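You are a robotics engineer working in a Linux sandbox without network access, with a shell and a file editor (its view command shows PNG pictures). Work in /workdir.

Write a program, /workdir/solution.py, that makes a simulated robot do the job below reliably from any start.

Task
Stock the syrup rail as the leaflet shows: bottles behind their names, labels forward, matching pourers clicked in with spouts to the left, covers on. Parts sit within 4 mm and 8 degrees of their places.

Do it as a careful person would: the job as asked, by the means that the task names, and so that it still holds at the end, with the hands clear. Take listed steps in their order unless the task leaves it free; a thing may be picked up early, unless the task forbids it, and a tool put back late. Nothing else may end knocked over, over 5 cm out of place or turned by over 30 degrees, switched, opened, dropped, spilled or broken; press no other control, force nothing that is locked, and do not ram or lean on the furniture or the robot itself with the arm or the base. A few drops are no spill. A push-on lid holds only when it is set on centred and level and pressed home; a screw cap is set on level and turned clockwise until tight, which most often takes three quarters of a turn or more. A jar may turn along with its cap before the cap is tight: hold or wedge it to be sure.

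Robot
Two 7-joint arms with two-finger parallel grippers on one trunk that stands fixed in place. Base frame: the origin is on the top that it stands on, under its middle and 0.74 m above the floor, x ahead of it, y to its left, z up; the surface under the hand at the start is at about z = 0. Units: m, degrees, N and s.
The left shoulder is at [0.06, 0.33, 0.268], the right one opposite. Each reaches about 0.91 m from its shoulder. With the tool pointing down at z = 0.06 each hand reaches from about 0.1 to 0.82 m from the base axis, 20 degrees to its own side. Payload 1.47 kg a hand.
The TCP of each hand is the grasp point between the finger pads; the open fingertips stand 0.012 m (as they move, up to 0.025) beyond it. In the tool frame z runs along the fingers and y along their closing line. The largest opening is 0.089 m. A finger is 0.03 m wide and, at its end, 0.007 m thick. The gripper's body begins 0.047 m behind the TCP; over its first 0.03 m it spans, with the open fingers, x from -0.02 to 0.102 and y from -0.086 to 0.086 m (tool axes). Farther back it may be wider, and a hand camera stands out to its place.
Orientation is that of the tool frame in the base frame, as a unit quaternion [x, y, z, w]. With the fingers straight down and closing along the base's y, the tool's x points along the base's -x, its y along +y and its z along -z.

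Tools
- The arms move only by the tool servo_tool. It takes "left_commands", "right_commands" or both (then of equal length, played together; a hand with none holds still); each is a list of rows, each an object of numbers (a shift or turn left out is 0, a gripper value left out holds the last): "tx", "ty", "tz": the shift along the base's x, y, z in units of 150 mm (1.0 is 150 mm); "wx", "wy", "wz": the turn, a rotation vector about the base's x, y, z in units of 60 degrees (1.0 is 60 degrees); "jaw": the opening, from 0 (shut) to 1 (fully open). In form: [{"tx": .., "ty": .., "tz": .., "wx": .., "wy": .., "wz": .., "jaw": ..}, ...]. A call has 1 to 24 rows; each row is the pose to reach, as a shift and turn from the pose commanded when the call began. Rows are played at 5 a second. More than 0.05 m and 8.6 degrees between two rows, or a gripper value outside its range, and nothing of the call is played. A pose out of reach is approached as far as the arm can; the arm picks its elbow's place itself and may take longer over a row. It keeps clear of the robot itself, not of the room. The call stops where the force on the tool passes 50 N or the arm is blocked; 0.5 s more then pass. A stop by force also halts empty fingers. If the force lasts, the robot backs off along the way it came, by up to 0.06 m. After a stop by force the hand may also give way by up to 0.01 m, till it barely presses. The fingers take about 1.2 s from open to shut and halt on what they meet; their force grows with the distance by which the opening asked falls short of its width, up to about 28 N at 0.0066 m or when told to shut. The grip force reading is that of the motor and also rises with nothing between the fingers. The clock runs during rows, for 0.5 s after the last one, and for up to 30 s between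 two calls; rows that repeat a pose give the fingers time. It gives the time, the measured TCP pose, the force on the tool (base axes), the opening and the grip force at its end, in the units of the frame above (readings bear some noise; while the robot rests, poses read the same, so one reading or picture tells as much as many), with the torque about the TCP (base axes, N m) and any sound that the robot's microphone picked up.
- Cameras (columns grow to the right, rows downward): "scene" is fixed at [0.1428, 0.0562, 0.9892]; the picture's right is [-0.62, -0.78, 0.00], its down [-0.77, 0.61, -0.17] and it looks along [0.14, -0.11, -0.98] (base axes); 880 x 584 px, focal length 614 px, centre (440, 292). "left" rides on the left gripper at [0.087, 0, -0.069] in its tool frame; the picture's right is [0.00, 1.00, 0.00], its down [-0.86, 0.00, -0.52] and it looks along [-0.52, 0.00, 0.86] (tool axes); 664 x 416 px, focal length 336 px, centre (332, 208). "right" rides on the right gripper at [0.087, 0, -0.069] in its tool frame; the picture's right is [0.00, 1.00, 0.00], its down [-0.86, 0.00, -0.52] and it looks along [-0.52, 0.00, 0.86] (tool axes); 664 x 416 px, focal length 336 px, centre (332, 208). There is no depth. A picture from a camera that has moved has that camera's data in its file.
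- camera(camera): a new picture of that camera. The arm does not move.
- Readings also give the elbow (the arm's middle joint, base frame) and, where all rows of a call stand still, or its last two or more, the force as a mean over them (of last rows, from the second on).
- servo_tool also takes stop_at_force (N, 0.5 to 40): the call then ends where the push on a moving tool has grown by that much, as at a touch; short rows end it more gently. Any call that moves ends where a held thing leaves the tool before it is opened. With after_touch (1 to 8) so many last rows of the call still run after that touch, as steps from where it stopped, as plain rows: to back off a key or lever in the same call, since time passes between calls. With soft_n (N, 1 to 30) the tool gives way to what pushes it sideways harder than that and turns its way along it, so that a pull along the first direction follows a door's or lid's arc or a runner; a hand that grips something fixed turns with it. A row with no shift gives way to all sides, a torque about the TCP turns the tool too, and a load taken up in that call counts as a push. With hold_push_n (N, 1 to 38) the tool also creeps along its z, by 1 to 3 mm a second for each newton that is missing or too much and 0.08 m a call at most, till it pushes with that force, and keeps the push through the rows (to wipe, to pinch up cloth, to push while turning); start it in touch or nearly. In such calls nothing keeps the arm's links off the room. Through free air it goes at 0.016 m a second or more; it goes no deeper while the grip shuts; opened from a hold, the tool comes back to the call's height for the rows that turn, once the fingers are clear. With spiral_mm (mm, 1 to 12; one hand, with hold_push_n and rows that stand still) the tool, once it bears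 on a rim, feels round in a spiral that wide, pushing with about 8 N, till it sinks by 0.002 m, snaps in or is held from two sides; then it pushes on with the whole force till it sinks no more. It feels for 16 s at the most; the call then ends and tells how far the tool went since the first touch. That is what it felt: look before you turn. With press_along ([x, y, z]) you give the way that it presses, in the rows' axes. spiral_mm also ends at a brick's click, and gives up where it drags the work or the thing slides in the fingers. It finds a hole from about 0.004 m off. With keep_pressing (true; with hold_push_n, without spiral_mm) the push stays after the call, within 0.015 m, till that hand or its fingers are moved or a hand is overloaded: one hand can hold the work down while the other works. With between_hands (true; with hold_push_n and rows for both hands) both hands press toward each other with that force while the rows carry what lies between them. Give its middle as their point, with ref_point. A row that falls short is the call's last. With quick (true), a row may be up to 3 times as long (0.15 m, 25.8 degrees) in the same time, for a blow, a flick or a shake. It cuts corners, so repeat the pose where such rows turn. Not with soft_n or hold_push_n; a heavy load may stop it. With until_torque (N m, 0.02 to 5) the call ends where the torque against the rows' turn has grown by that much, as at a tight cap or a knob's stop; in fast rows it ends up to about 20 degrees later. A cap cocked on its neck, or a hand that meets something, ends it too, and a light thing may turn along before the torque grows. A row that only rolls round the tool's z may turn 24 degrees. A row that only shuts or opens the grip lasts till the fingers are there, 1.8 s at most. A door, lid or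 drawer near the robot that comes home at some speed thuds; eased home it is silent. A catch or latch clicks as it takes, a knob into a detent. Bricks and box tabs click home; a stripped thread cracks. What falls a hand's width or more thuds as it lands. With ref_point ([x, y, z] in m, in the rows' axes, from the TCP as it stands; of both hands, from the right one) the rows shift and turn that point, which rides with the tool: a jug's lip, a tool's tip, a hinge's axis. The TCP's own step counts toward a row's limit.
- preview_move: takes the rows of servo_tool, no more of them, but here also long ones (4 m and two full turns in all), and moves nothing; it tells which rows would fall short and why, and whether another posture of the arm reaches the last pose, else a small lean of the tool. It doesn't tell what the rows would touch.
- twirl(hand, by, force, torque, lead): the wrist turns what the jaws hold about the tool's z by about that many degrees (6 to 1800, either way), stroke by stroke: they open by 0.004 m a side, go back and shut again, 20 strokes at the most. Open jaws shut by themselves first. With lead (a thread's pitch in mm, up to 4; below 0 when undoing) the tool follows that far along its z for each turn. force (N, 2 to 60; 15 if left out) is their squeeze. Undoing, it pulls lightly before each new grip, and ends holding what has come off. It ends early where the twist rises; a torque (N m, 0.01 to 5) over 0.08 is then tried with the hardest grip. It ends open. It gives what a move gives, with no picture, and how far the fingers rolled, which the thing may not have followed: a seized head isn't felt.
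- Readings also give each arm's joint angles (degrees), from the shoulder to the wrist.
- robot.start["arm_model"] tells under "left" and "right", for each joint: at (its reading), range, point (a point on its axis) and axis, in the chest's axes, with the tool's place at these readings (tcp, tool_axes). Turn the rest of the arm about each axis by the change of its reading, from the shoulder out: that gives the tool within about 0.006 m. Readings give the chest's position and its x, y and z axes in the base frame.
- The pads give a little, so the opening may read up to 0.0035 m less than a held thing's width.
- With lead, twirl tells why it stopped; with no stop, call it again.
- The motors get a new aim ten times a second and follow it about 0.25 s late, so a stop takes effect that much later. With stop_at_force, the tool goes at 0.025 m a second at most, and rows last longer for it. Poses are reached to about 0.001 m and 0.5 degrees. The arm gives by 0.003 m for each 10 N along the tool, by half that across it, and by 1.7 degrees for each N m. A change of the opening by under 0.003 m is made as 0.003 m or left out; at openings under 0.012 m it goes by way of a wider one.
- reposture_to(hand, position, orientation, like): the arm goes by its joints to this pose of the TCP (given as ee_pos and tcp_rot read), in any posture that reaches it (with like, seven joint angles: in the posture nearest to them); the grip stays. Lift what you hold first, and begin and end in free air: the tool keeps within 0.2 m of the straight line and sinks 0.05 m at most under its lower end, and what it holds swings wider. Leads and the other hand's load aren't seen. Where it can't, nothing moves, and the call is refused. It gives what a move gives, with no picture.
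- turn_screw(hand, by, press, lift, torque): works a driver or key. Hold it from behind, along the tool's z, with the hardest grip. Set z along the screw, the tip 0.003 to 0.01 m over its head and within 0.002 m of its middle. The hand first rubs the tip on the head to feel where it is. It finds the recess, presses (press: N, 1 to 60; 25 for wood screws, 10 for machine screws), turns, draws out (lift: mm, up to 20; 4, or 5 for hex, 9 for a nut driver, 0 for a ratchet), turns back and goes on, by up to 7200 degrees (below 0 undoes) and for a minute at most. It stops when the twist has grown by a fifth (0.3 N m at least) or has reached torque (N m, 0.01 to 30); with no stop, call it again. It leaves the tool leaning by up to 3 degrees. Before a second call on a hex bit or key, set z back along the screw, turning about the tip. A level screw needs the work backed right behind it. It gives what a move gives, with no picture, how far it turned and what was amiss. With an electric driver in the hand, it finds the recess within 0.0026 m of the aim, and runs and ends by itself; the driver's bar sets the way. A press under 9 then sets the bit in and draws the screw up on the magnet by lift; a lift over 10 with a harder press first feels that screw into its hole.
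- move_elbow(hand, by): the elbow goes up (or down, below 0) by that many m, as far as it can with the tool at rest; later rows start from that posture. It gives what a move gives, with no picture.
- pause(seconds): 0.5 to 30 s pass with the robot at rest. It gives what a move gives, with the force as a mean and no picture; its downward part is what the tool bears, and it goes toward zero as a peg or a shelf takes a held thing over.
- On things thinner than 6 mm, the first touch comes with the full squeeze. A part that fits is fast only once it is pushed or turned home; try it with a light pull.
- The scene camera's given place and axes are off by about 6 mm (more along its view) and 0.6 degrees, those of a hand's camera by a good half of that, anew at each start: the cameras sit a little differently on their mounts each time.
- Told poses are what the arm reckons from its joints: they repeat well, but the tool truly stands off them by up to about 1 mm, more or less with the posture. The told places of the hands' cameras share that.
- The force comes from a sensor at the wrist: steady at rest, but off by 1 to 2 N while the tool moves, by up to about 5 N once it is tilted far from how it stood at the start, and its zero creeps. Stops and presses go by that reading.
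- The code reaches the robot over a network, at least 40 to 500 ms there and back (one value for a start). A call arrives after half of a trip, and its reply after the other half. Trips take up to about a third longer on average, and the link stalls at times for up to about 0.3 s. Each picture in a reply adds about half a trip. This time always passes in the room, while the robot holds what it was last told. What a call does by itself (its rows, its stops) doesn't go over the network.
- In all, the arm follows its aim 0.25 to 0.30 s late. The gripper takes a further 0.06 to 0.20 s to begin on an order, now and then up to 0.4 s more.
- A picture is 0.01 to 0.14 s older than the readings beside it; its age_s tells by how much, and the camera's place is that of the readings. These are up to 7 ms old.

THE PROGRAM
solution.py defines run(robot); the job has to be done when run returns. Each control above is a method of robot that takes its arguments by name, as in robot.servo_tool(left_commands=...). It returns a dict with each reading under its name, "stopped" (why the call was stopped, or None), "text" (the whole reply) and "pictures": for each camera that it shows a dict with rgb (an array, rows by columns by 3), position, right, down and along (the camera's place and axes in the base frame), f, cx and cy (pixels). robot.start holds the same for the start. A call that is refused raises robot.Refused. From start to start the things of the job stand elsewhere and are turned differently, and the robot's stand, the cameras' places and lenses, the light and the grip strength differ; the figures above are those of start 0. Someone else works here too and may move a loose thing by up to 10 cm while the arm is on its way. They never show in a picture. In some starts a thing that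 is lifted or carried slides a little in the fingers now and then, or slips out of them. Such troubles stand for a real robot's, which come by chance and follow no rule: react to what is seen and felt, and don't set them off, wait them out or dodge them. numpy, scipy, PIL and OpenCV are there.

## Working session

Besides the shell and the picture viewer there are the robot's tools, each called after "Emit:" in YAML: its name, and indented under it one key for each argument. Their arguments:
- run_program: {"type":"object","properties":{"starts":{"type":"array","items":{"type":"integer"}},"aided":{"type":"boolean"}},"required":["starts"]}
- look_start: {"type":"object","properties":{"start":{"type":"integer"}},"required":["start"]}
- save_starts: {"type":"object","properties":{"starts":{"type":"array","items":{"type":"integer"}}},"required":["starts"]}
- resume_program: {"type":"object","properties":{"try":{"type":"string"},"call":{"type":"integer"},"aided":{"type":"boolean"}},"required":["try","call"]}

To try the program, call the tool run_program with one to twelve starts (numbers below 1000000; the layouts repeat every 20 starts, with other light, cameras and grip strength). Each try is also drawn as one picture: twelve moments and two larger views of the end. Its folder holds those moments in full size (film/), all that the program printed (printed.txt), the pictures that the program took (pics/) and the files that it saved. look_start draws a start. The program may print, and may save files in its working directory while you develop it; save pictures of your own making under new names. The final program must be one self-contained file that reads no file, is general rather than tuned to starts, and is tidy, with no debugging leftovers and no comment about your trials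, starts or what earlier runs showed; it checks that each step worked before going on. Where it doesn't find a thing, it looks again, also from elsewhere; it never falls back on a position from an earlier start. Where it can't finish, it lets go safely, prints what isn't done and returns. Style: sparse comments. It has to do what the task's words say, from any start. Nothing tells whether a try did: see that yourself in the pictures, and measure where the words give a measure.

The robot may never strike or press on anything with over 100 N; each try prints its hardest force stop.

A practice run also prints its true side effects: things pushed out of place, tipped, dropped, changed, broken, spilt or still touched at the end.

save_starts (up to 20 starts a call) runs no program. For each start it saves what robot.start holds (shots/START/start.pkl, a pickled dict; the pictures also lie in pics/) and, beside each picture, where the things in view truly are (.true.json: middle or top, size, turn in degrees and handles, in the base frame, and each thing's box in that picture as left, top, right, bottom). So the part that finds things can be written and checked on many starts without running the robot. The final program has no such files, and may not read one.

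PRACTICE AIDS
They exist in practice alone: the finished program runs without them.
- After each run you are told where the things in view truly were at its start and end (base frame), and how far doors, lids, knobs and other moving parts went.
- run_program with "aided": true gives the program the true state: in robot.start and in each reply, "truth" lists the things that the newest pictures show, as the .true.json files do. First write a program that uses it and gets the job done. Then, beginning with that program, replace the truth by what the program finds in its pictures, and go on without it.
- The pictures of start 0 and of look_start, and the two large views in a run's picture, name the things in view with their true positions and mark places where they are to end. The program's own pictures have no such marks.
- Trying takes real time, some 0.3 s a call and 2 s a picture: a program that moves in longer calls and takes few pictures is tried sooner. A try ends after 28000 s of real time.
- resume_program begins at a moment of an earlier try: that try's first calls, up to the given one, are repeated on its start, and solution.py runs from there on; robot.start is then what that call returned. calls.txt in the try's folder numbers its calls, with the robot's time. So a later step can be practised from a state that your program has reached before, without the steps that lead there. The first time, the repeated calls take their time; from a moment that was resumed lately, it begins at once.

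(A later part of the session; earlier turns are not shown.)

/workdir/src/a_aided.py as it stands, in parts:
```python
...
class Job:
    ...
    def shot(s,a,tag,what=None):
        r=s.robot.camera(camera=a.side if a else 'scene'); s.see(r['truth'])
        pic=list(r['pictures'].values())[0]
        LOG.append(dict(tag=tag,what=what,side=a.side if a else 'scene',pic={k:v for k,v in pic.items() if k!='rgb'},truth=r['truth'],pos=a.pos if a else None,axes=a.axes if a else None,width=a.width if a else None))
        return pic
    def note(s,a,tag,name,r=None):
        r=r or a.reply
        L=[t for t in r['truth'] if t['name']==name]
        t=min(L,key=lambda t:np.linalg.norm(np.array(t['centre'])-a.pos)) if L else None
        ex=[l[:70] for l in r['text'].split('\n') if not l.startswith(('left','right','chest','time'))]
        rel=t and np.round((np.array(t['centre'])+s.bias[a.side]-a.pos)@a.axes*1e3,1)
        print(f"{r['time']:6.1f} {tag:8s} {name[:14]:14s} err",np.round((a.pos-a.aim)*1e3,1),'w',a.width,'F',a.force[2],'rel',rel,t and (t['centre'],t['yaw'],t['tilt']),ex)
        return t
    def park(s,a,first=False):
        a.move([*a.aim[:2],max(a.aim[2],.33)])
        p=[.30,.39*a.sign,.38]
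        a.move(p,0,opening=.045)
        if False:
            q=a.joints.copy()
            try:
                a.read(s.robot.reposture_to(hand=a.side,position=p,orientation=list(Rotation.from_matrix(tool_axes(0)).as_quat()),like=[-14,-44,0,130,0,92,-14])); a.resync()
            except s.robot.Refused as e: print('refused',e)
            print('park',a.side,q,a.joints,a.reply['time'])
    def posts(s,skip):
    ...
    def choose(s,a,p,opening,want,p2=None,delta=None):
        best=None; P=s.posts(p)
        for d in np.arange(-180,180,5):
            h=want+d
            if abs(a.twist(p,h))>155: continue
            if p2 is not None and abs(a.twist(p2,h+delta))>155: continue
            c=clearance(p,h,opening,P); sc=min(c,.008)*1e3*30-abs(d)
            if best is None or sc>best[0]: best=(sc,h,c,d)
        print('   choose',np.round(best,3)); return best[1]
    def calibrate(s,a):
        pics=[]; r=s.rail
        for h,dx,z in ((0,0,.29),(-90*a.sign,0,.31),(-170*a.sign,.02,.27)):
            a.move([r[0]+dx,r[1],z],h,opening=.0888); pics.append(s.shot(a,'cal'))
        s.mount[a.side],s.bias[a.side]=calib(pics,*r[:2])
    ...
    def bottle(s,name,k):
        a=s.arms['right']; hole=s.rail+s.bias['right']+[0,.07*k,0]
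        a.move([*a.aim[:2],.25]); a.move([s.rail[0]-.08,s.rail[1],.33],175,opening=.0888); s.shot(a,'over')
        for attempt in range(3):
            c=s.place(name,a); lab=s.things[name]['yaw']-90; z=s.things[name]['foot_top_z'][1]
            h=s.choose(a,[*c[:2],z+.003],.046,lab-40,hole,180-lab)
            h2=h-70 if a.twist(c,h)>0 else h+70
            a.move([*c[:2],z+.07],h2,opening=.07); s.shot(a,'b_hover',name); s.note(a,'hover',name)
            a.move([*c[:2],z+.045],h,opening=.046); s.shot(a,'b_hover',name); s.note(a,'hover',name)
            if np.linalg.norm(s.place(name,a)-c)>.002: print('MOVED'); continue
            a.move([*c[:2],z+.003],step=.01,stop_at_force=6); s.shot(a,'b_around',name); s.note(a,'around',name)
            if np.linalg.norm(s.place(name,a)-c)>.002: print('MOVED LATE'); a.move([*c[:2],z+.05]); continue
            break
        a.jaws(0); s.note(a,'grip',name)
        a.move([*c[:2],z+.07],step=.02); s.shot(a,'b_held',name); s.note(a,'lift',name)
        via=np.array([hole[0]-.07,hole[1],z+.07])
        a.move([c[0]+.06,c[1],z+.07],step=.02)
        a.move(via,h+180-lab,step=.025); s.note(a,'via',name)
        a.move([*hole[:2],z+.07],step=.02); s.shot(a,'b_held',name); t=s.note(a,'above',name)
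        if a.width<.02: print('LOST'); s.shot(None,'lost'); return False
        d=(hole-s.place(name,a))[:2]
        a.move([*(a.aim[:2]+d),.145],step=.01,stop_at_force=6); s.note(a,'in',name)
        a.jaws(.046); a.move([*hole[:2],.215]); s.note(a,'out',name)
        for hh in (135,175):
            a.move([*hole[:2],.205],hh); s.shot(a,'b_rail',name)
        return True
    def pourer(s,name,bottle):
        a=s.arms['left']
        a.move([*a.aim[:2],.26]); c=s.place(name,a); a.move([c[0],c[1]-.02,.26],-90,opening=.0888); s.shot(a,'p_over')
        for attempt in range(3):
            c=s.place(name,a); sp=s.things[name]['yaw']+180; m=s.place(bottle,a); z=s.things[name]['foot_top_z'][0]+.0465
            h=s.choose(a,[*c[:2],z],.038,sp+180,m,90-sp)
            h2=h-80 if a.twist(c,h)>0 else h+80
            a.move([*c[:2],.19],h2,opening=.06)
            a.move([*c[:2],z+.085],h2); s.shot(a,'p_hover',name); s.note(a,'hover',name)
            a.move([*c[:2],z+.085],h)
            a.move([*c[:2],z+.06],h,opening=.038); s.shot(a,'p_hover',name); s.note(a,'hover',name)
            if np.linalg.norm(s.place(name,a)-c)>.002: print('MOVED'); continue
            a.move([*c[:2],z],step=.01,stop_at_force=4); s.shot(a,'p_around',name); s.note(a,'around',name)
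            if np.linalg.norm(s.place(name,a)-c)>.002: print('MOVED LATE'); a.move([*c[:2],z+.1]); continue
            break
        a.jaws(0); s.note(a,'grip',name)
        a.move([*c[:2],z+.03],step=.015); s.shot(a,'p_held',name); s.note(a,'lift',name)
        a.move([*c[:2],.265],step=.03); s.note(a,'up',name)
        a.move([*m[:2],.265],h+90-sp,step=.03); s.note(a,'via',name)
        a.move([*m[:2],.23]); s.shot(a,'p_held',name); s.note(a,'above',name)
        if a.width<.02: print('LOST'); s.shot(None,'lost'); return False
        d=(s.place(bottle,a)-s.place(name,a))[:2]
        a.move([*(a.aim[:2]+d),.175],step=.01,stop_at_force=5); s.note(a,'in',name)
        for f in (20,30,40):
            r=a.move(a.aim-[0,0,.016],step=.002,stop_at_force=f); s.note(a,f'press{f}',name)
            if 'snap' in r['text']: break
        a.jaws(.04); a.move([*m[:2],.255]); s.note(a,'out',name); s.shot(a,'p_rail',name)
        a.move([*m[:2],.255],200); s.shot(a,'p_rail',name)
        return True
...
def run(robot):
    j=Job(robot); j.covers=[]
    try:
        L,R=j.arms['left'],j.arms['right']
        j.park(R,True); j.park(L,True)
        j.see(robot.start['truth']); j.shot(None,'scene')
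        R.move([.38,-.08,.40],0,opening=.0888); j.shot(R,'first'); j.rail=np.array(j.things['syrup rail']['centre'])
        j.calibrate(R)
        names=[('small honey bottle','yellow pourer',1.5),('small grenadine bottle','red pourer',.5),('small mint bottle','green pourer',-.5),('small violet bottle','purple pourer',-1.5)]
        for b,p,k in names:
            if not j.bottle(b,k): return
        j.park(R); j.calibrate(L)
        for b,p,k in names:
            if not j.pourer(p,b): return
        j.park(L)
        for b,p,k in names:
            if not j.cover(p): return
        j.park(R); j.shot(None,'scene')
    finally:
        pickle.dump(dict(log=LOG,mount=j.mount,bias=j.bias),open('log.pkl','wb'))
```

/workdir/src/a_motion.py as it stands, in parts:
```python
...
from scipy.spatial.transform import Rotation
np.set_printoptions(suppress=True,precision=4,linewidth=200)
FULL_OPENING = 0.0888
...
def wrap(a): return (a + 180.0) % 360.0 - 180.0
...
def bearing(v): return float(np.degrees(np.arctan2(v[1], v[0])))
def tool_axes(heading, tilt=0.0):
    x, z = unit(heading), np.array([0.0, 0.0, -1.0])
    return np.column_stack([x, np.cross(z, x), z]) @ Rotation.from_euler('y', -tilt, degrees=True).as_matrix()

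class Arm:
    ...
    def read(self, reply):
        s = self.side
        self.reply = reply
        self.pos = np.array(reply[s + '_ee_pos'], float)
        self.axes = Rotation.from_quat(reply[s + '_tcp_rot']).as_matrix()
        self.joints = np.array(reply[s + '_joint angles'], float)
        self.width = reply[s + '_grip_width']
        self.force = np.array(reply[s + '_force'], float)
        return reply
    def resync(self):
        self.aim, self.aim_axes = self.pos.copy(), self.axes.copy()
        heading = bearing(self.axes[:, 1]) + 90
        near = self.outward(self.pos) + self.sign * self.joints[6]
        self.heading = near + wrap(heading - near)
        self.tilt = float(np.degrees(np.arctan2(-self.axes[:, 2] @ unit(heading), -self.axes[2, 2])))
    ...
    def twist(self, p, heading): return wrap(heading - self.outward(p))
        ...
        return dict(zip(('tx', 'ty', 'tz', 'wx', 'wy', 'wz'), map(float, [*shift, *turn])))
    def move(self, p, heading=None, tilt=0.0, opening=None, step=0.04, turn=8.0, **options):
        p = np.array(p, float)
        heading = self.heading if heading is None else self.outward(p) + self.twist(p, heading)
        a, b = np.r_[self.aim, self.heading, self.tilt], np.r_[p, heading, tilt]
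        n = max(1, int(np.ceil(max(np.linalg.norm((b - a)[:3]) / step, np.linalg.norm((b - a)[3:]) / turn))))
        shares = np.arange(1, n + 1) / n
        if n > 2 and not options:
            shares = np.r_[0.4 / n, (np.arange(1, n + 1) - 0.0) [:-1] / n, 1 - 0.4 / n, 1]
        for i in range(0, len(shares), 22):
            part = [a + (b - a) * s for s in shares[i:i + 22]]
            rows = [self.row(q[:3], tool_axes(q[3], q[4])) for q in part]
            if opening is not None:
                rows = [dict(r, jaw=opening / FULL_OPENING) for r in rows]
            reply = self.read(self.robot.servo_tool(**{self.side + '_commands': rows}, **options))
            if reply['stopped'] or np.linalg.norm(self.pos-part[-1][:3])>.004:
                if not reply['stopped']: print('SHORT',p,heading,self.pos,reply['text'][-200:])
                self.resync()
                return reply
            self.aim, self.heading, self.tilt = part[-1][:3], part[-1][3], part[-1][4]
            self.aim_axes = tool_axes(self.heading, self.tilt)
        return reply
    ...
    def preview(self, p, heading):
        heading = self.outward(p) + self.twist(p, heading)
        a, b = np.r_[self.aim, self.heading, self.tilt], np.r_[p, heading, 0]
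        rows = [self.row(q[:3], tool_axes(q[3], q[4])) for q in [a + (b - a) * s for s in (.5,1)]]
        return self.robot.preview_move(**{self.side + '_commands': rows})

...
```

View /workdir/v/a.png

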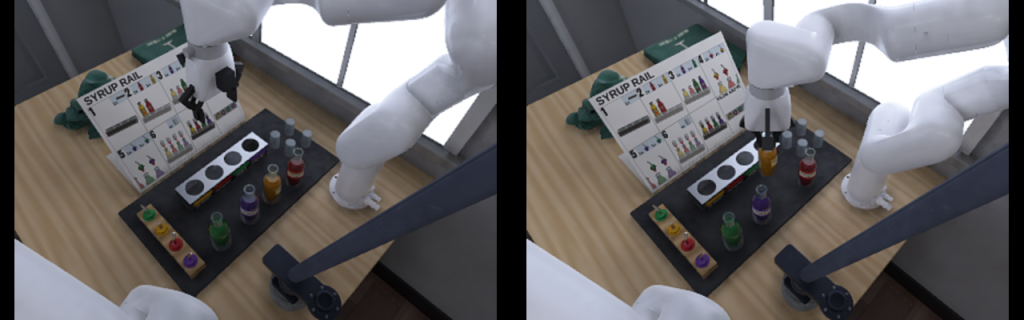

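```bash
cd /workdir; python3 - <<'E'
s=open('src/a_motion.py').read()
s=s.replace("np.set_printoptions(","OUT=open('log.txt','w')\nimport builtins\ndef print(*a): builtins.print(*a,file=OUT,flush=True)\nnp.set_printoptions(")
s=s.replace("step=0.04, turn=8.0, **options","step=0.04, turn=8.0, pressing=False, **options")
s=s.replace("if reply['stopped'] or np.linalg.norm(self.pos-part[-1][:3])>.004:","if reply['stopped'] or not pressing and np.linalg.norm(self.pos-part[-1][:3])>.004:")
s=s.replace("print('SHORT',p,heading,self.pos,reply['text'][-200:])","print('SHORT',p,heading,self.pos,[l for l in reply['text'].split('\\n') if 'short' in l],list(reply)[17:])\n                elif 'as much as' not in reply['stopped']: print('STOPPED',reply['stopped'])")
s=s.replace("        self.force = np","        self.elbow=np.array(reply[s+'_elbow']); self.far=max(getattr(self,'far',0),abs(self.elbow[1]))\n        self.force = np")
open('src/a_motion.py','w').write(s)
s=open('src/a_aided.py').read()
s=s.replace("a=s.arms['right']; hole=s.rail+s.bias['right']","a=s.arms['left']; hole=s.rail+s.bias['left']")
s=s.replace("a.move([s.rail[0]-.08,s.rail[1],.33],175,opening=.0888)","a.move([s.rail[0]-.08,s.rail[1],.33],185,opening=.0888)")
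s=s.replace("lab-40,hole","lab+40,hole").replace("for hh in (135,175):","for hh in (225,160):")
s=s.replace("p=[.30,.39*a.sign,.38]","p=[.50,.39*a.sign,.38]").replace("a.move(p,0,opening=.045)","a.move(p,0,opening=.02); print('park',a.side,a.joints,a.elbow)")
s=s.replace("""        R.move([.38,-.08,.40],0,opening=.0888); j.shot(R,'first'); j.rail=np.array(j.things['syrup rail']['centre'])
        j.calibrate(R)""","""        L.move([.38,-.06,.40],0,opening=.0888); j.shot(L,'first'); j.rail=np.array(j.things['syrup rail']['centre'])
        j.calibrate(L)""").replace("j.park(R,True); j.park(L,True)","j.park(R,True); L.move([*L.aim[:2],.40]); L.move([.4,.2,.4],-60)")
s=s.replace("        j.park(R); j.calibrate(L)\n","").replace("        j.park(L)\n","        j.park(L); j.calibrate(R)\n")
s=s.replace("""        best=None; P=s.posts(p)""","""        C=[]; P=s.posts(p)""")
s=s.replace("""            if best is None or sc>best[0]: best=(sc,h,c,d)
        print('   choose',np.round(best,3)); return best[1]""","""            C.append((sc,h,c,d))
        C.sort(reverse=True); bad=[]
        for best in C:
            if any(abs(wrap(best[1]-b))<20 for b in bad): continue
            if 'every row' in a.preview(p,best[1])['text']: break
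            bad.append(best[1])
        print('   choose',np.round(best,3),bad); return best[1]""")
s=s.replace("""        for f in (20,30,40):
            r=a.move(a.aim-[0,0,.016],step=.002,stop_at_force=f); s.note(a,f'press{f}',name)
            if 'snap' in r['text']: break
""","""        xy=a.pos[:2].copy(); f0=a.force[2]; F=[]
        for i in range(20):
            r=a.move(a.aim+[*(xy-a.pos[:2])*(i>0),-.003 if i<1 else -.0012],pressing=True); F.append((round(a.force[2]-f0),round(a.pos[2]*1e3,1)))
            if 'snap' in r['text'] or a.force[2]-f0>43 or r['stopped']: break
        print('   press',name,[(int(x),float(y)) for x,y in F],a.force[:2]); s.note(a,'pressed',name)
        a.move([*xy,a.pos[2]],pressing=True); s.note(a,'eased',name)
""")
s=s.replace("""        print(f"{r['time']:6.1f} {tag:8s} {name[:14]:14s} err",np.round((a.pos-a.aim)*1e3,1),'w',a.width,'F',a.force[2],'rel',rel,t and (t['centre'],t['yaw'],t['tilt']),ex)""","""        print(f"{a.reply['time']:6.1f} {tag:8s} {name.replace('small ','')[:9]:9s}",'w',a.width,'F',a.force[2],'rel',rel,'ryaw',t and round(wrap(t['yaw']-bearing(a.axes[:,0]))),'tilt',t and t['tilt'],t and t['centre'],[x for x in ex if 'force on the tool ch' not in x])""")
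s=s.replace("        pickle.dump(dict(log","        print('elbows',[a.far for a in j.arms.values()])\n        pickle.dump(dict(log")
open('src/a_aided.py','w').write(s)
E
cat src/a_motion.py src/a_aided.py > solution.py
```

```text
(no output)
```

Emit:
run_program:
  starts: [8,2,1]
  aided: true

```text
start 8: the program ran to its end; ended at 71 s after 58 calls; force stops 0; side effects: none; picture: runs/009_start8/film.png
truly, at the start (base frame, m): small honey bottle middle [0.203, -0.147, 0.08], turned -50.0 degrees; dust cover middle [0.26, -0.365, 0.039], turned -90.0 degrees; small grenadine bottle middle [0.192, -0.235, 0.08], turned 142.0 degrees; dust cover middle [0.272, -0.301, 0.039], turned -90.0 degrees; small mint bottle middle [0.211, 0.02, 0.08], turned -75.0 degrees; dust cover middle [0.33, -0.365, 0.039], turned -90.0 degrees; small violet bottle middle [0.201, -0.063, 0.08], turned -140.0 degrees; dust cover middle [0.356, -0.305, 0.039], turned 163.0 degrees; yellow pourer middle [0.324, 0.13, 0.051], turned -20.0 degrees; red pourer middle [0.266, 0.13, 0.051], turned 110.0 degrees; green pourer middle [0.382, 0.13, 0.051], turned -150.0 degrees; purple pourer middle [0.208, 0.13, 0.051], turned 40.0 degrees; syrup leaflet middle [0.575, -0.105, 0.133], turned -90.0 degrees; syrup rail middle [0.35, -0.105, 0.037], turned -90.0 degrees; pourer block middle [0.295, 0.13, 0.023], turned -90.0 degrees; black prep board middle [0.305, -0.105, 0.006], turned -90.0 degrees
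truly, at the end (base frame, m): small honey bottle middle [0.349, 0.0, 0.088], turned -90.0 degrees; dust cover middle [0.26, -0.365, 0.039], turned -90.0 degrees; small grenadine bottle middle [0.192, -0.235, 0.08], turned 142.0 degrees; dust cover middle [0.272, -0.301, 0.039], turned -90.0 degrees; small mint bottle middle [0.211, 0.02, 0.08], turned -75.0 degrees; dust cover middle [0.33, -0.365, 0.039], turned -90.0 degrees; small violet bottle middle [0.201, -0.063, 0.08], turned -140.0 degrees; dust cover middle [0.356, -0.305, 0.039], turned 163.0 degrees; yellow pourer middle [0.324, 0.13, 0.051], turned -20.0 degrees; red pourer middle [0.266, 0.13, 0.051], turned 110.0 degrees; green pourer middle [0.382, 0.13, 0.051], turned -150.0 degrees; purple pourer middle [0.208, 0.13, 0.051], turned 40.0 degrees; syrup rail middle [0.35, -0.105, 0.037], turned -90.0 degrees; black prep board middle [0.305, -0.105, 0.006], turned -90.0 degrees; syrup leaflet middle [0.575, -0.105, 0.133], turned -90.0 degrees; pourer block middle [0.295, 0.13, 0.023], turned -90.0 degrees

start 2: the program ran to its end; ended at 462 s after 361 calls; force stops 0; side effects: none; picture: runs/009_start2/film.png
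truly, at the start (base frame, m): small honey bottle middle [0.217, -0.158, 0.08], turned -123.0 degrees; dust cover middle [0.259, -0.381, 0.039], turned -52.0 degrees; small grenadine bottle middle [0.224, -0.234, 0.08], turned -99.0 degrees; dust cover middle [0.272, -0.301, 0.039], turned -90.0 degrees; small mint bottle middle [0.231, 0.023, 0.08], turned 43.0 degrees; dust cover middle [0.322, -0.382, 0.039], turned -57.0 degrees; small violet bottle middle [0.201, -0.063, 0.08], turned -140.0 degrees; dust cover middle [0.342, -0.301, 0.039], turned -90.0 degrees; yellow pourer middle [0.324, 0.13, 0.051], turned -20.0 degrees; red pourer middle [0.266, 0.13, 0.051], turned 110.0 degrees; green pourer middle [0.382, 0.13, 0.051], turned -150.0 degrees; purple pourer middle [0.208, 0.13, 0.051], turned 40.0 degrees; pourer block middle [0.295, 0.13, 0.023], turned -90.0 degrees; syrup rail middle [0.35, -0.105, 0.037], turned -90.0 degrees; syrup leaflet middle [0.575, -0.105, 0.133], turned -90.0 degrees; black prep board middle [0.305, -0.105, 0.006], turned -90.0 degrees
truly, at the end (base frame, m): small honey bottle middle [0.351, 0.001, 0.088], turned -144.0 degrees; dust cover middle [0.35, -0.071, 0.186], turned -97.0 degrees; small grenadine bottle middle [0.35, -0.071, 0.088], turned -89.0 degrees; dust cover middle [0.351, -0.139, 0.186], turned -115.0 degrees; small mint bottle middle [0.351, -0.139, 0.088], turned -91.0 degrees; dust cover middle [0.351, 0.001, 0.186], turned -103.0 degrees; small violet bottle middle [0.35, -0.209, 0.088], turned -91.0 degrees; dust cover middle [0.35, -0.209, 0.186], turned -139.0 degrees; yellow pourer middle [0.351, 0.001, 0.173], turned -90.0 degrees; red pourer middle [0.35, -0.071, 0.173], turned -90.0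 degrees; green pourer middle [0.351, -0.139, 0.173], turned -90.0 degrees; purple pourer middle [0.35, -0.209, 0.173], turned -90.0 degrees; syrup leaflet middle [0.575, -0.105, 0.133], turned -90.0 degrees

start 1: the program ran to its end; ended at 457 s after 349 calls; force stops 0; side effects: none; picture: runs/009_start1/film.png
truly, at the start (base frame, m): small honey bottle middle [0.253, -0.097, 0.08], turned -50.0 degrees; dust cover middle [0.303, -0.321, 0.039], turned -123.0 degrees; small grenadine bottle middle [0.261, -0.18, 0.08], turned -115.0 degrees; dust cover middle [0.322, -0.251, 0.039], turned -90.0 degrees; small mint bottle middle [0.261, 0.07, 0.08], turned -75.0 degrees; dust cover middle [0.38, -0.315, 0.039], turned -90.0 degrees; small violet bottle middle [0.251, -0.013, 0.08], turned -140.0 degrees; dust cover middle [0.392, -0.251, 0.039], turned -90.0 degrees; yellow pourer middle [0.374, 0.18, 0.051], turned -20.0 degrees; red pourer middle [0.316, 0.18, 0.051], turned 110.0 degrees; green pourer middle [0.432, 0.18, 0.051], turned -150.0 degrees; purple pourer middle [0.258, 0.18, 0.051], turned 40.0 degrees; pourer block middle [0.345, 0.18, 0.023], turned -90.0 degrees; syrup rail middle [0.4, -0.055, 0.037], turned -90.0 degrees; black prep board middle [0.355, -0.055, 0.006], turned -90.0 degrees; syrup leaflet middle [0.625, -0.055, 0.133], turned -90.0 degrees
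truly, at the end (base frame, m): small honey bottle middle [0.4, 0.05, 0.088], turned -91.0 degrees; dust cover middle [0.4, 0.05, 0.186], turned -168.0 degrees; small grenadine bottle middle [0.4, -0.02, 0.088], turned -90.0 degrees; dust cover middle [0.4, -0.09, 0.186], turned -114.0 degrees; small mint bottle middle [0.4, -0.09, 0.088], turned -90.0 degrees; dust cover middle [0.4, -0.02, 0.186], turned -135.0 degrees; small violet bottle middle [0.399, -0.161, 0.088], turned -90.0 degrees; dust cover middle [0.399, -0.16, 0.186], turned -139.0 degrees; yellow pourer middle [0.4, 0.05, 0.173], turned -90.0 degrees; red pourer middle [0.4, -0.02, 0.173], turned -90.0 degrees; green pourer middle [0.4, -0.09, 0.173], turned -90.0 degrees; purple pourer middle [0.399, -0.161, 0.173], turned -90.0 degrees; pourer block middle [0.345, 0.18, 0.023], turned -90.0 degrees
```

```bash
cd /workdir; cat > slips.py <<'E'
import sys,re,glob,numpy as np
for d in sys.argv[1:]:
    print('==',d); ref=None
    for l in open(d+'/log.txt'):
        if re.search('SHORT|STOPPED|MOVED|LOST|leant|elbows|heard: (?!snap)',l): print(l.rstrip()[:260])
        if l.startswith('   press'): print(l.rstrip()[:16], l[l.index('['):].rstrip()[-95:])
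        m=re.match(r'\s*([\d.]+) (\w+)\s+(.{9}) w ([\d.]+) F (\S+) rel \[(.*?)\] ryaw (\S+) tilt (\S+)',l)
        if not m: continue
        v=np.r_[[float(x) for x in m[6].split()],float(m[7]),float(m[8])]
        if m[2]=='grip': ref=v
        elif m[2] in('lift','via','up','above') and ref is not None:
            dv=v-ref; dv[3]=(dv[3]+180)%360-180
            if np.abs(dv[:3]).max()>1.7 or np.abs(dv[3:]).max()>=2: print('  slip',m[1],m[2],m[3],'w',m[4],np.round(dv,1))
            ref=v
E
python3 slips.py runs/009_*
```

```text
== runs/009_start1
   press yellow  5.5), (17, 185.5), (18, 185.4), (20, 185.4), (22, 185.3), (23, 185.2), (25, 184.6)] [-3.   2.7]
   press red pou 185.7), (7, 185.6), (9, 185.5), (11, 185.5), (12, 185.4), (16, 185.3), (16, 184.5)] [-2.5  0.1]
   press green p 85.8), (8, 185.8), (10, 185.7), (11, 185.6), (14, 185.4), (16, 185.3), (17, 184.9)] [-1.8  1. ]
  slip 295.2 via purple po w 0.0269 [ 0.7 -2.  -0.6  0.   0. ]
   press purple  4.6), (14, 184.6), (15, 184.6), (16, 184.8), (18, 184.7), (20, 184.6), (21, 184.0)] [-0.9  1.4]
elbows [np.float64(0.5461), np.float64(0.3231)]
== runs/009_start2
SHORT [ 0.2167 -0.1578  0.193 ] -173.0 [ 0.2164 -0.1585  0.2121] ['left hand out of reach, approached as far as the arm can: row 4 (row 4: the arm would meet the other arm; short by 0.003 m and 8.0 degrees)'] ['right_grasp_force', 'right_joint angles', 'right_
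SHORT [ 0.2237 -0.2338  0.218 ] -49.000000000000014 [ 0.2312 -0.2116  0.2371] ['left hand out of reach, approached as far as the arm can: row 15 (row 15: the arm would meet the other arm; short by 0.008 m and 6.0 degrees)'] ['right_grasp_force', 'right_joint a
   press yellow  5.6), (22, 185.6), (24, 185.6), (28, 185.5), (30, 185.4), (32, 185.5), (32, 184.4)] [-1.1  2.3]
   press red pou , 185.4), (8, 185.4), (9, 185.3), (11, 185.3), (14, 185.1), (15, 185.0), (16, 184.1)] [0.  0.6]
   press green p 5.5), (26, 185.3), (27, 185.3), (29, 185.3), (31, 185.2), (33, 185.1), (33, 184.2)] [-1.4  2.1]
   press purple  5.1), (11, 185.1), (12, 185.0), (13, 184.9), (15, 184.9), (16, 185.0), (17, 184.2)] [-0.3  0.8]
elbows [np.float64(0.5399), np.float64(0.3349)]
== runs/009_start8
SHORT [ 0.1926 -0.2348  0.218 ] -148.0 [ 0.2256 -0.1795  0.2653] ['left hand out of reach, approached as far as the arm can: row 4 (row 4: the arm would meet the other arm; short by 0.005 m and 1.0 degrees)'] ['right_grasp_force', 'right_joint angles', 'right_
SHORT [ 0.1926 -0.2348  0.193 ] -218.0 [ 0.2259 -0.1808  0.2655] ['left hand out of reach, approached as far as the arm can: row 1 (row 1: the arm would meet the other arm; short by 0.004 m and 3.0 degrees)'] ['right_grasp_force', 'right_joint angles', 'right_
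SHORT [ 0.1926 -0.2348  0.151 ] -159.71915850432924 [ 0.2259 -0.1807  0.2654] ['left hand out of reach, approached as far as the arm can: row 1 (row 1: the arm would meet the other arm; short by 0.009 m and 0.0 degrees)'] ['right_grasp_force', 'right_joint ang
SHORT [ 0.1926 -0.2348  0.218 ] -159.71915850432924 [ 0.2259 -0.1807  0.2654] ['left hand out of reach, approached as far as the arm can: row 1 (row 1: the arm would meet the other arm; short by 0.008 m and 0.0 degrees)'] ['right_grasp_force', 'right_joint ang
SHORT [ 0.2526 -0.2348  0.218 ] -159.71915850432924 [ 0.2259 -0.1807  0.2654] ['left hand out of reach, approached as far as the arm can: row 1 (row 1: the arm would meet the other arm; short by 0.008 m and 0.0 degrees)'] ['right_grasp_force', 'right_joint ang
  slip 69.0 via grenadine w 0.0 [114.1 126.5 -46.9 -70.    0. ]
  slip 70.8 above grenadine w 0.0 [ 0.2 69.6 -0.2  0.   0. ]
LOST
elbows [np.float64(0.328), np.float64(0.327)]
```

```bash
cd /workdir; grep -h park runs/009*/log.txt; cat src/a_motion.py > solution.py; cat >> solution.py <<'E'
def scan(a,pts):
    for p in pts:
        s=''
        for h in range(0,360,30):
            t=a.preview(p,h)['text']
            s+=' ok  ' if 'every row' in t else (' arm ' if 'other arm' in t else ' self' if 'itself' in t or 'own' in t else ' ??? ')
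        print(a.side,p,s)
def run(robot):
    L,R=Arm(robot,'left'),Arm(robot,'right')
    R.move([*R.aim[:2],.38]);R.move([.53,-.38,.37],0,opening=.02); print(R.joints,R.elbow)
    L.move([*L.aim[:2],.38]);L.move([.30,-.05,.3],270,opening=.046)
    pts=[(.192,-.235,.151),(.192,-.235,.2),(.192,-.235,.26),(.17,-.28,.151),(.17,-.28,.22),(.25,-.30,.063)]
    for j1 in (90,135):
        r=R.read(robot.reposture_to(hand='right',position=list(R.aim),orientation=list(Rotation.from_matrix(R.aim_axes).as_quat()),like=[j1,0,-j1-6,95,0,85,-6])); print(R.joints,R.elbow,r['stopped'],r['time'])
        robot.camera(camera='scene')
        scan(L,pts)
    r=R.read(robot.reposture_to(hand='right',position=list(R.aim),orientation=list(Rotation.from_matrix(R.aim_axes).as_quat()),like=[-6,0,0,95,0,85,-6])); print(R.joints,R.elbow,r['stopped'],r['time'])
E
```

```text
park right [-28.9  -6.   19.7  98.1   1.9  87.7  -9.3] [ 0.085  -0.3231  0.5649]
park left [-122.4   12.   122.    98.1   -9.7   88.5    0.2] [0.0801 0.382  0.56  ]
park right [-70.4 -11.3  55.4  98.2   9.5  88.3 -15.4] [ 0.0911 -0.2889  0.5611]
park right [-27.8  -6.2  18.6  98.3   1.9  87.5  -9.6] [ 0.084  -0.3239  0.5651]
park left [-118.5   14.2  120.    98.5  -12.3   88.3    2.6] [0.078  0.392  0.5591]
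park right [-42.3  -6.9  31.7  98.4   3.6  87.6 -11. ] [ 0.0849 -0.316   0.564 ]
park right [-20.7  -5.9  12.1  98.3   1.   87.6  -8.5] [ 0.084  -0.327   0.5651]
```

Emit:
run_program:
  starts: [1]
  aided: true

```text
start 1: the program ran to its end; ended at 31 s after 154 calls; force stops 0; side effects: none; picture: runs/010_start1/film.png
truly, at the start (base frame, m): small honey bottle middle [0.253, -0.097, 0.08], turned -50.0 degrees; dust cover middle [0.303, -0.321, 0.039], turned -123.0 degrees; small grenadine bottle middle [0.261, -0.18, 0.08], turned -115.0 degrees; dust cover middle [0.322, -0.251, 0.039], turned -90.0 degrees; small mint bottle middle [0.261, 0.07, 0.08], turned -75.0 degrees; dust cover middle [0.38, -0.315, 0.039], turned -90.0 degrees; small violet bottle middle [0.251, -0.013, 0.08], turned -140.0 degrees; dust cover middle [0.392, -0.251, 0.039], turned -90.0 degrees; yellow pourer middle [0.374, 0.18, 0.051], turned -20.0 degrees; red pourer middle [0.316, 0.18, 0.051], turned 110.0 degrees; green pourer middle [0.432, 0.18, 0.051], turned -150.0 degrees; purple pourer middle [0.258, 0.18, 0.051], turned 40.0 degrees; pourer block middle [0.345, 0.18, 0.023], turned -90.0 degrees; syrup rail middle [0.4, -0.055, 0.037], turned -90.0 degrees; black prep board middle [0.355, -0.055, 0.006], turned -90.0 degrees; syrup leaflet middle [0.625, -0.055, 0.133], turned -90.0 degrees
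truly, at the end (base frame, m): small honey bottle middle [0.253, -0.097, 0.08], turned -50.0 degrees; dust cover middle [0.303, -0.321, 0.039], turned -123.0 degrees; small grenadine bottle middle [0.261, -0.18, 0.08], turned -115.0 degrees; dust cover middle [0.322, -0.251, 0.039], turned -90.0 degrees; small mint bottle middle [0.261, 0.07, 0.08], turned -75.0 degrees; dust cover middle [0.38, -0.315, 0.039], turned -90.0 degrees; small violet bottle middle [0.251, -0.013, 0.08], turned -140.0 degrees; dust cover middle [0.392, -0.251, 0.039], turned -90.0 degrees; yellow pourer middle [0.374, 0.18, 0.051], turned -20.0 degrees; red pourer middle [0.316, 0.18, 0.051], turned 110.0 degrees; green pourer middle [0.432, 0.18, 0.051], turned -150.0 degrees; purple pourer middle [0.258, 0.18, 0.051], turned 40.0 degrees; syrup rail middle [0.4, -0.055, 0.037], turned -90.0 degrees; black prep board middle [0.355, -0.055, 0.006], turned -90.0 degrees; pourer block middle [0.345, 0.18, 0.023], turned -90.0 degrees; syrup leaflet middle [0.625, -0.055, 0.133], turned -90.0 degrees
```

```bash
cd /workdir; cat runs/010_start1/log.txt
```

```text
[-31.7  -0.6  25.4  94.2   0.5  86.4  -6.2] [ 0.109  -0.3341  0.5619]
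[ 85.4   7.2 -96.7  94.2   7.2  86.7 -11.8] [ 0.1141 -0.3029  0.5589] None 14.7
left (0.192, -0.235, 0.151)  ok   ok   ok   ok   ok   ok   ok   arm  ok   ok   ok   ok  
left (0.192, -0.235, 0.2)  ok   ok   ok   ok   ok   ok   ok   arm  arm  ok   ok   ok  
left (0.192, -0.235, 0.26)  ok   ok   ok   ok   ok   ok   ok   arm  ok   ok   ok   ok  
left (0.17, -0.28, 0.151)  arm  arm  arm  arm  arm  arm  arm  arm  arm  arm  arm  ok  
left (0.17, -0.28, 0.22)  ok   ok   ok   arm  arm  arm  arm  arm  arm  arm  arm  arm 
left (0.25, -0.3, 0.063)  ok   ok   ok   ok   ok   ok   ok   ok   ok   ok   ok   ok  
[ 122.5    1.3 -129.2   94.6    1.    86.    -6.8] [ 0.1091 -0.3311  0.5621] None 21.7
left (0.192, -0.235, 0.151)  ok   ok   ok   ok   ok   ok   ok   arm  ok   ok   ok   ok  
left (0.192, -0.235, 0.2)  ok   ok   ok   ok   ok   ok   ok   arm  arm  ok   ok   ok  
left (0.192, -0.235, 0.26)  ok   ok   ok   ok   ok   ok   ok   arm  ok   ok   ok   ok  
left (0.17, -0.28, 0.151)  arm  arm  arm  ok   arm  arm  arm  arm  arm  arm  arm  ok  
left (0.17, -0.28, 0.22)  ok   ok   ok   arm  arm  arm  arm  arm  arm  arm  arm  arm 
left (0.25, -0.3, 0.063)  ok   ok   ok   ok   ok   ok   ok   ok   ok   ok   ok   ok  
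[ 122.2    0.3 -128.5   93.8    0.3   86.7   -6.4] [ 0.1112 -0.335   0.561 ] None 30.7
```

```bash
cd /workdir; python3 - <<'E'
s=open('src/a_aided.py').read()
s=s.replace("""        if False:
""","""        if first:
""").replace("p=[.50,.39*a.sign,.38]","p=[.53,-.38,.37] if a.side=='right' else [.30,.39,.38]").replace("like=[-14,-44,0,130,0,92,-14]","like=[100,0,-106,95,0,85,-6]")
s=s.replace("j.park(L); j.calibrate(R)","""j.park(L)
        R.read(robot.reposture_to(hand='right',position=[.33,-.33,.38],orientation=list(Rotation.from_matrix(tool_axes(0)).as_quat()),like=[0,-40,0,125,0,95,0])); R.resync(); print('park back',R.joints,R.reply['stopped'])
        j.calibrate(R)""")
s=s.replace("""            if 'every row' in a.preview(p,best[1])['text']: break""","""            if all('every row' in a.preview(np.array(p)+[0,0,dz],best[1]+dh)['text'] for dz,dh in ((0,0),(.05,0),(.07,-70*np.sign(a.twist(p,best[1]))),(.06,-35*np.sign(a.twist(p,best[1]))))): break""")
open('src/a_aided.py','w').write(s)
E
cat src/a_motion.py src/a_aided.py > solution.py
```

```text
(no output)
```

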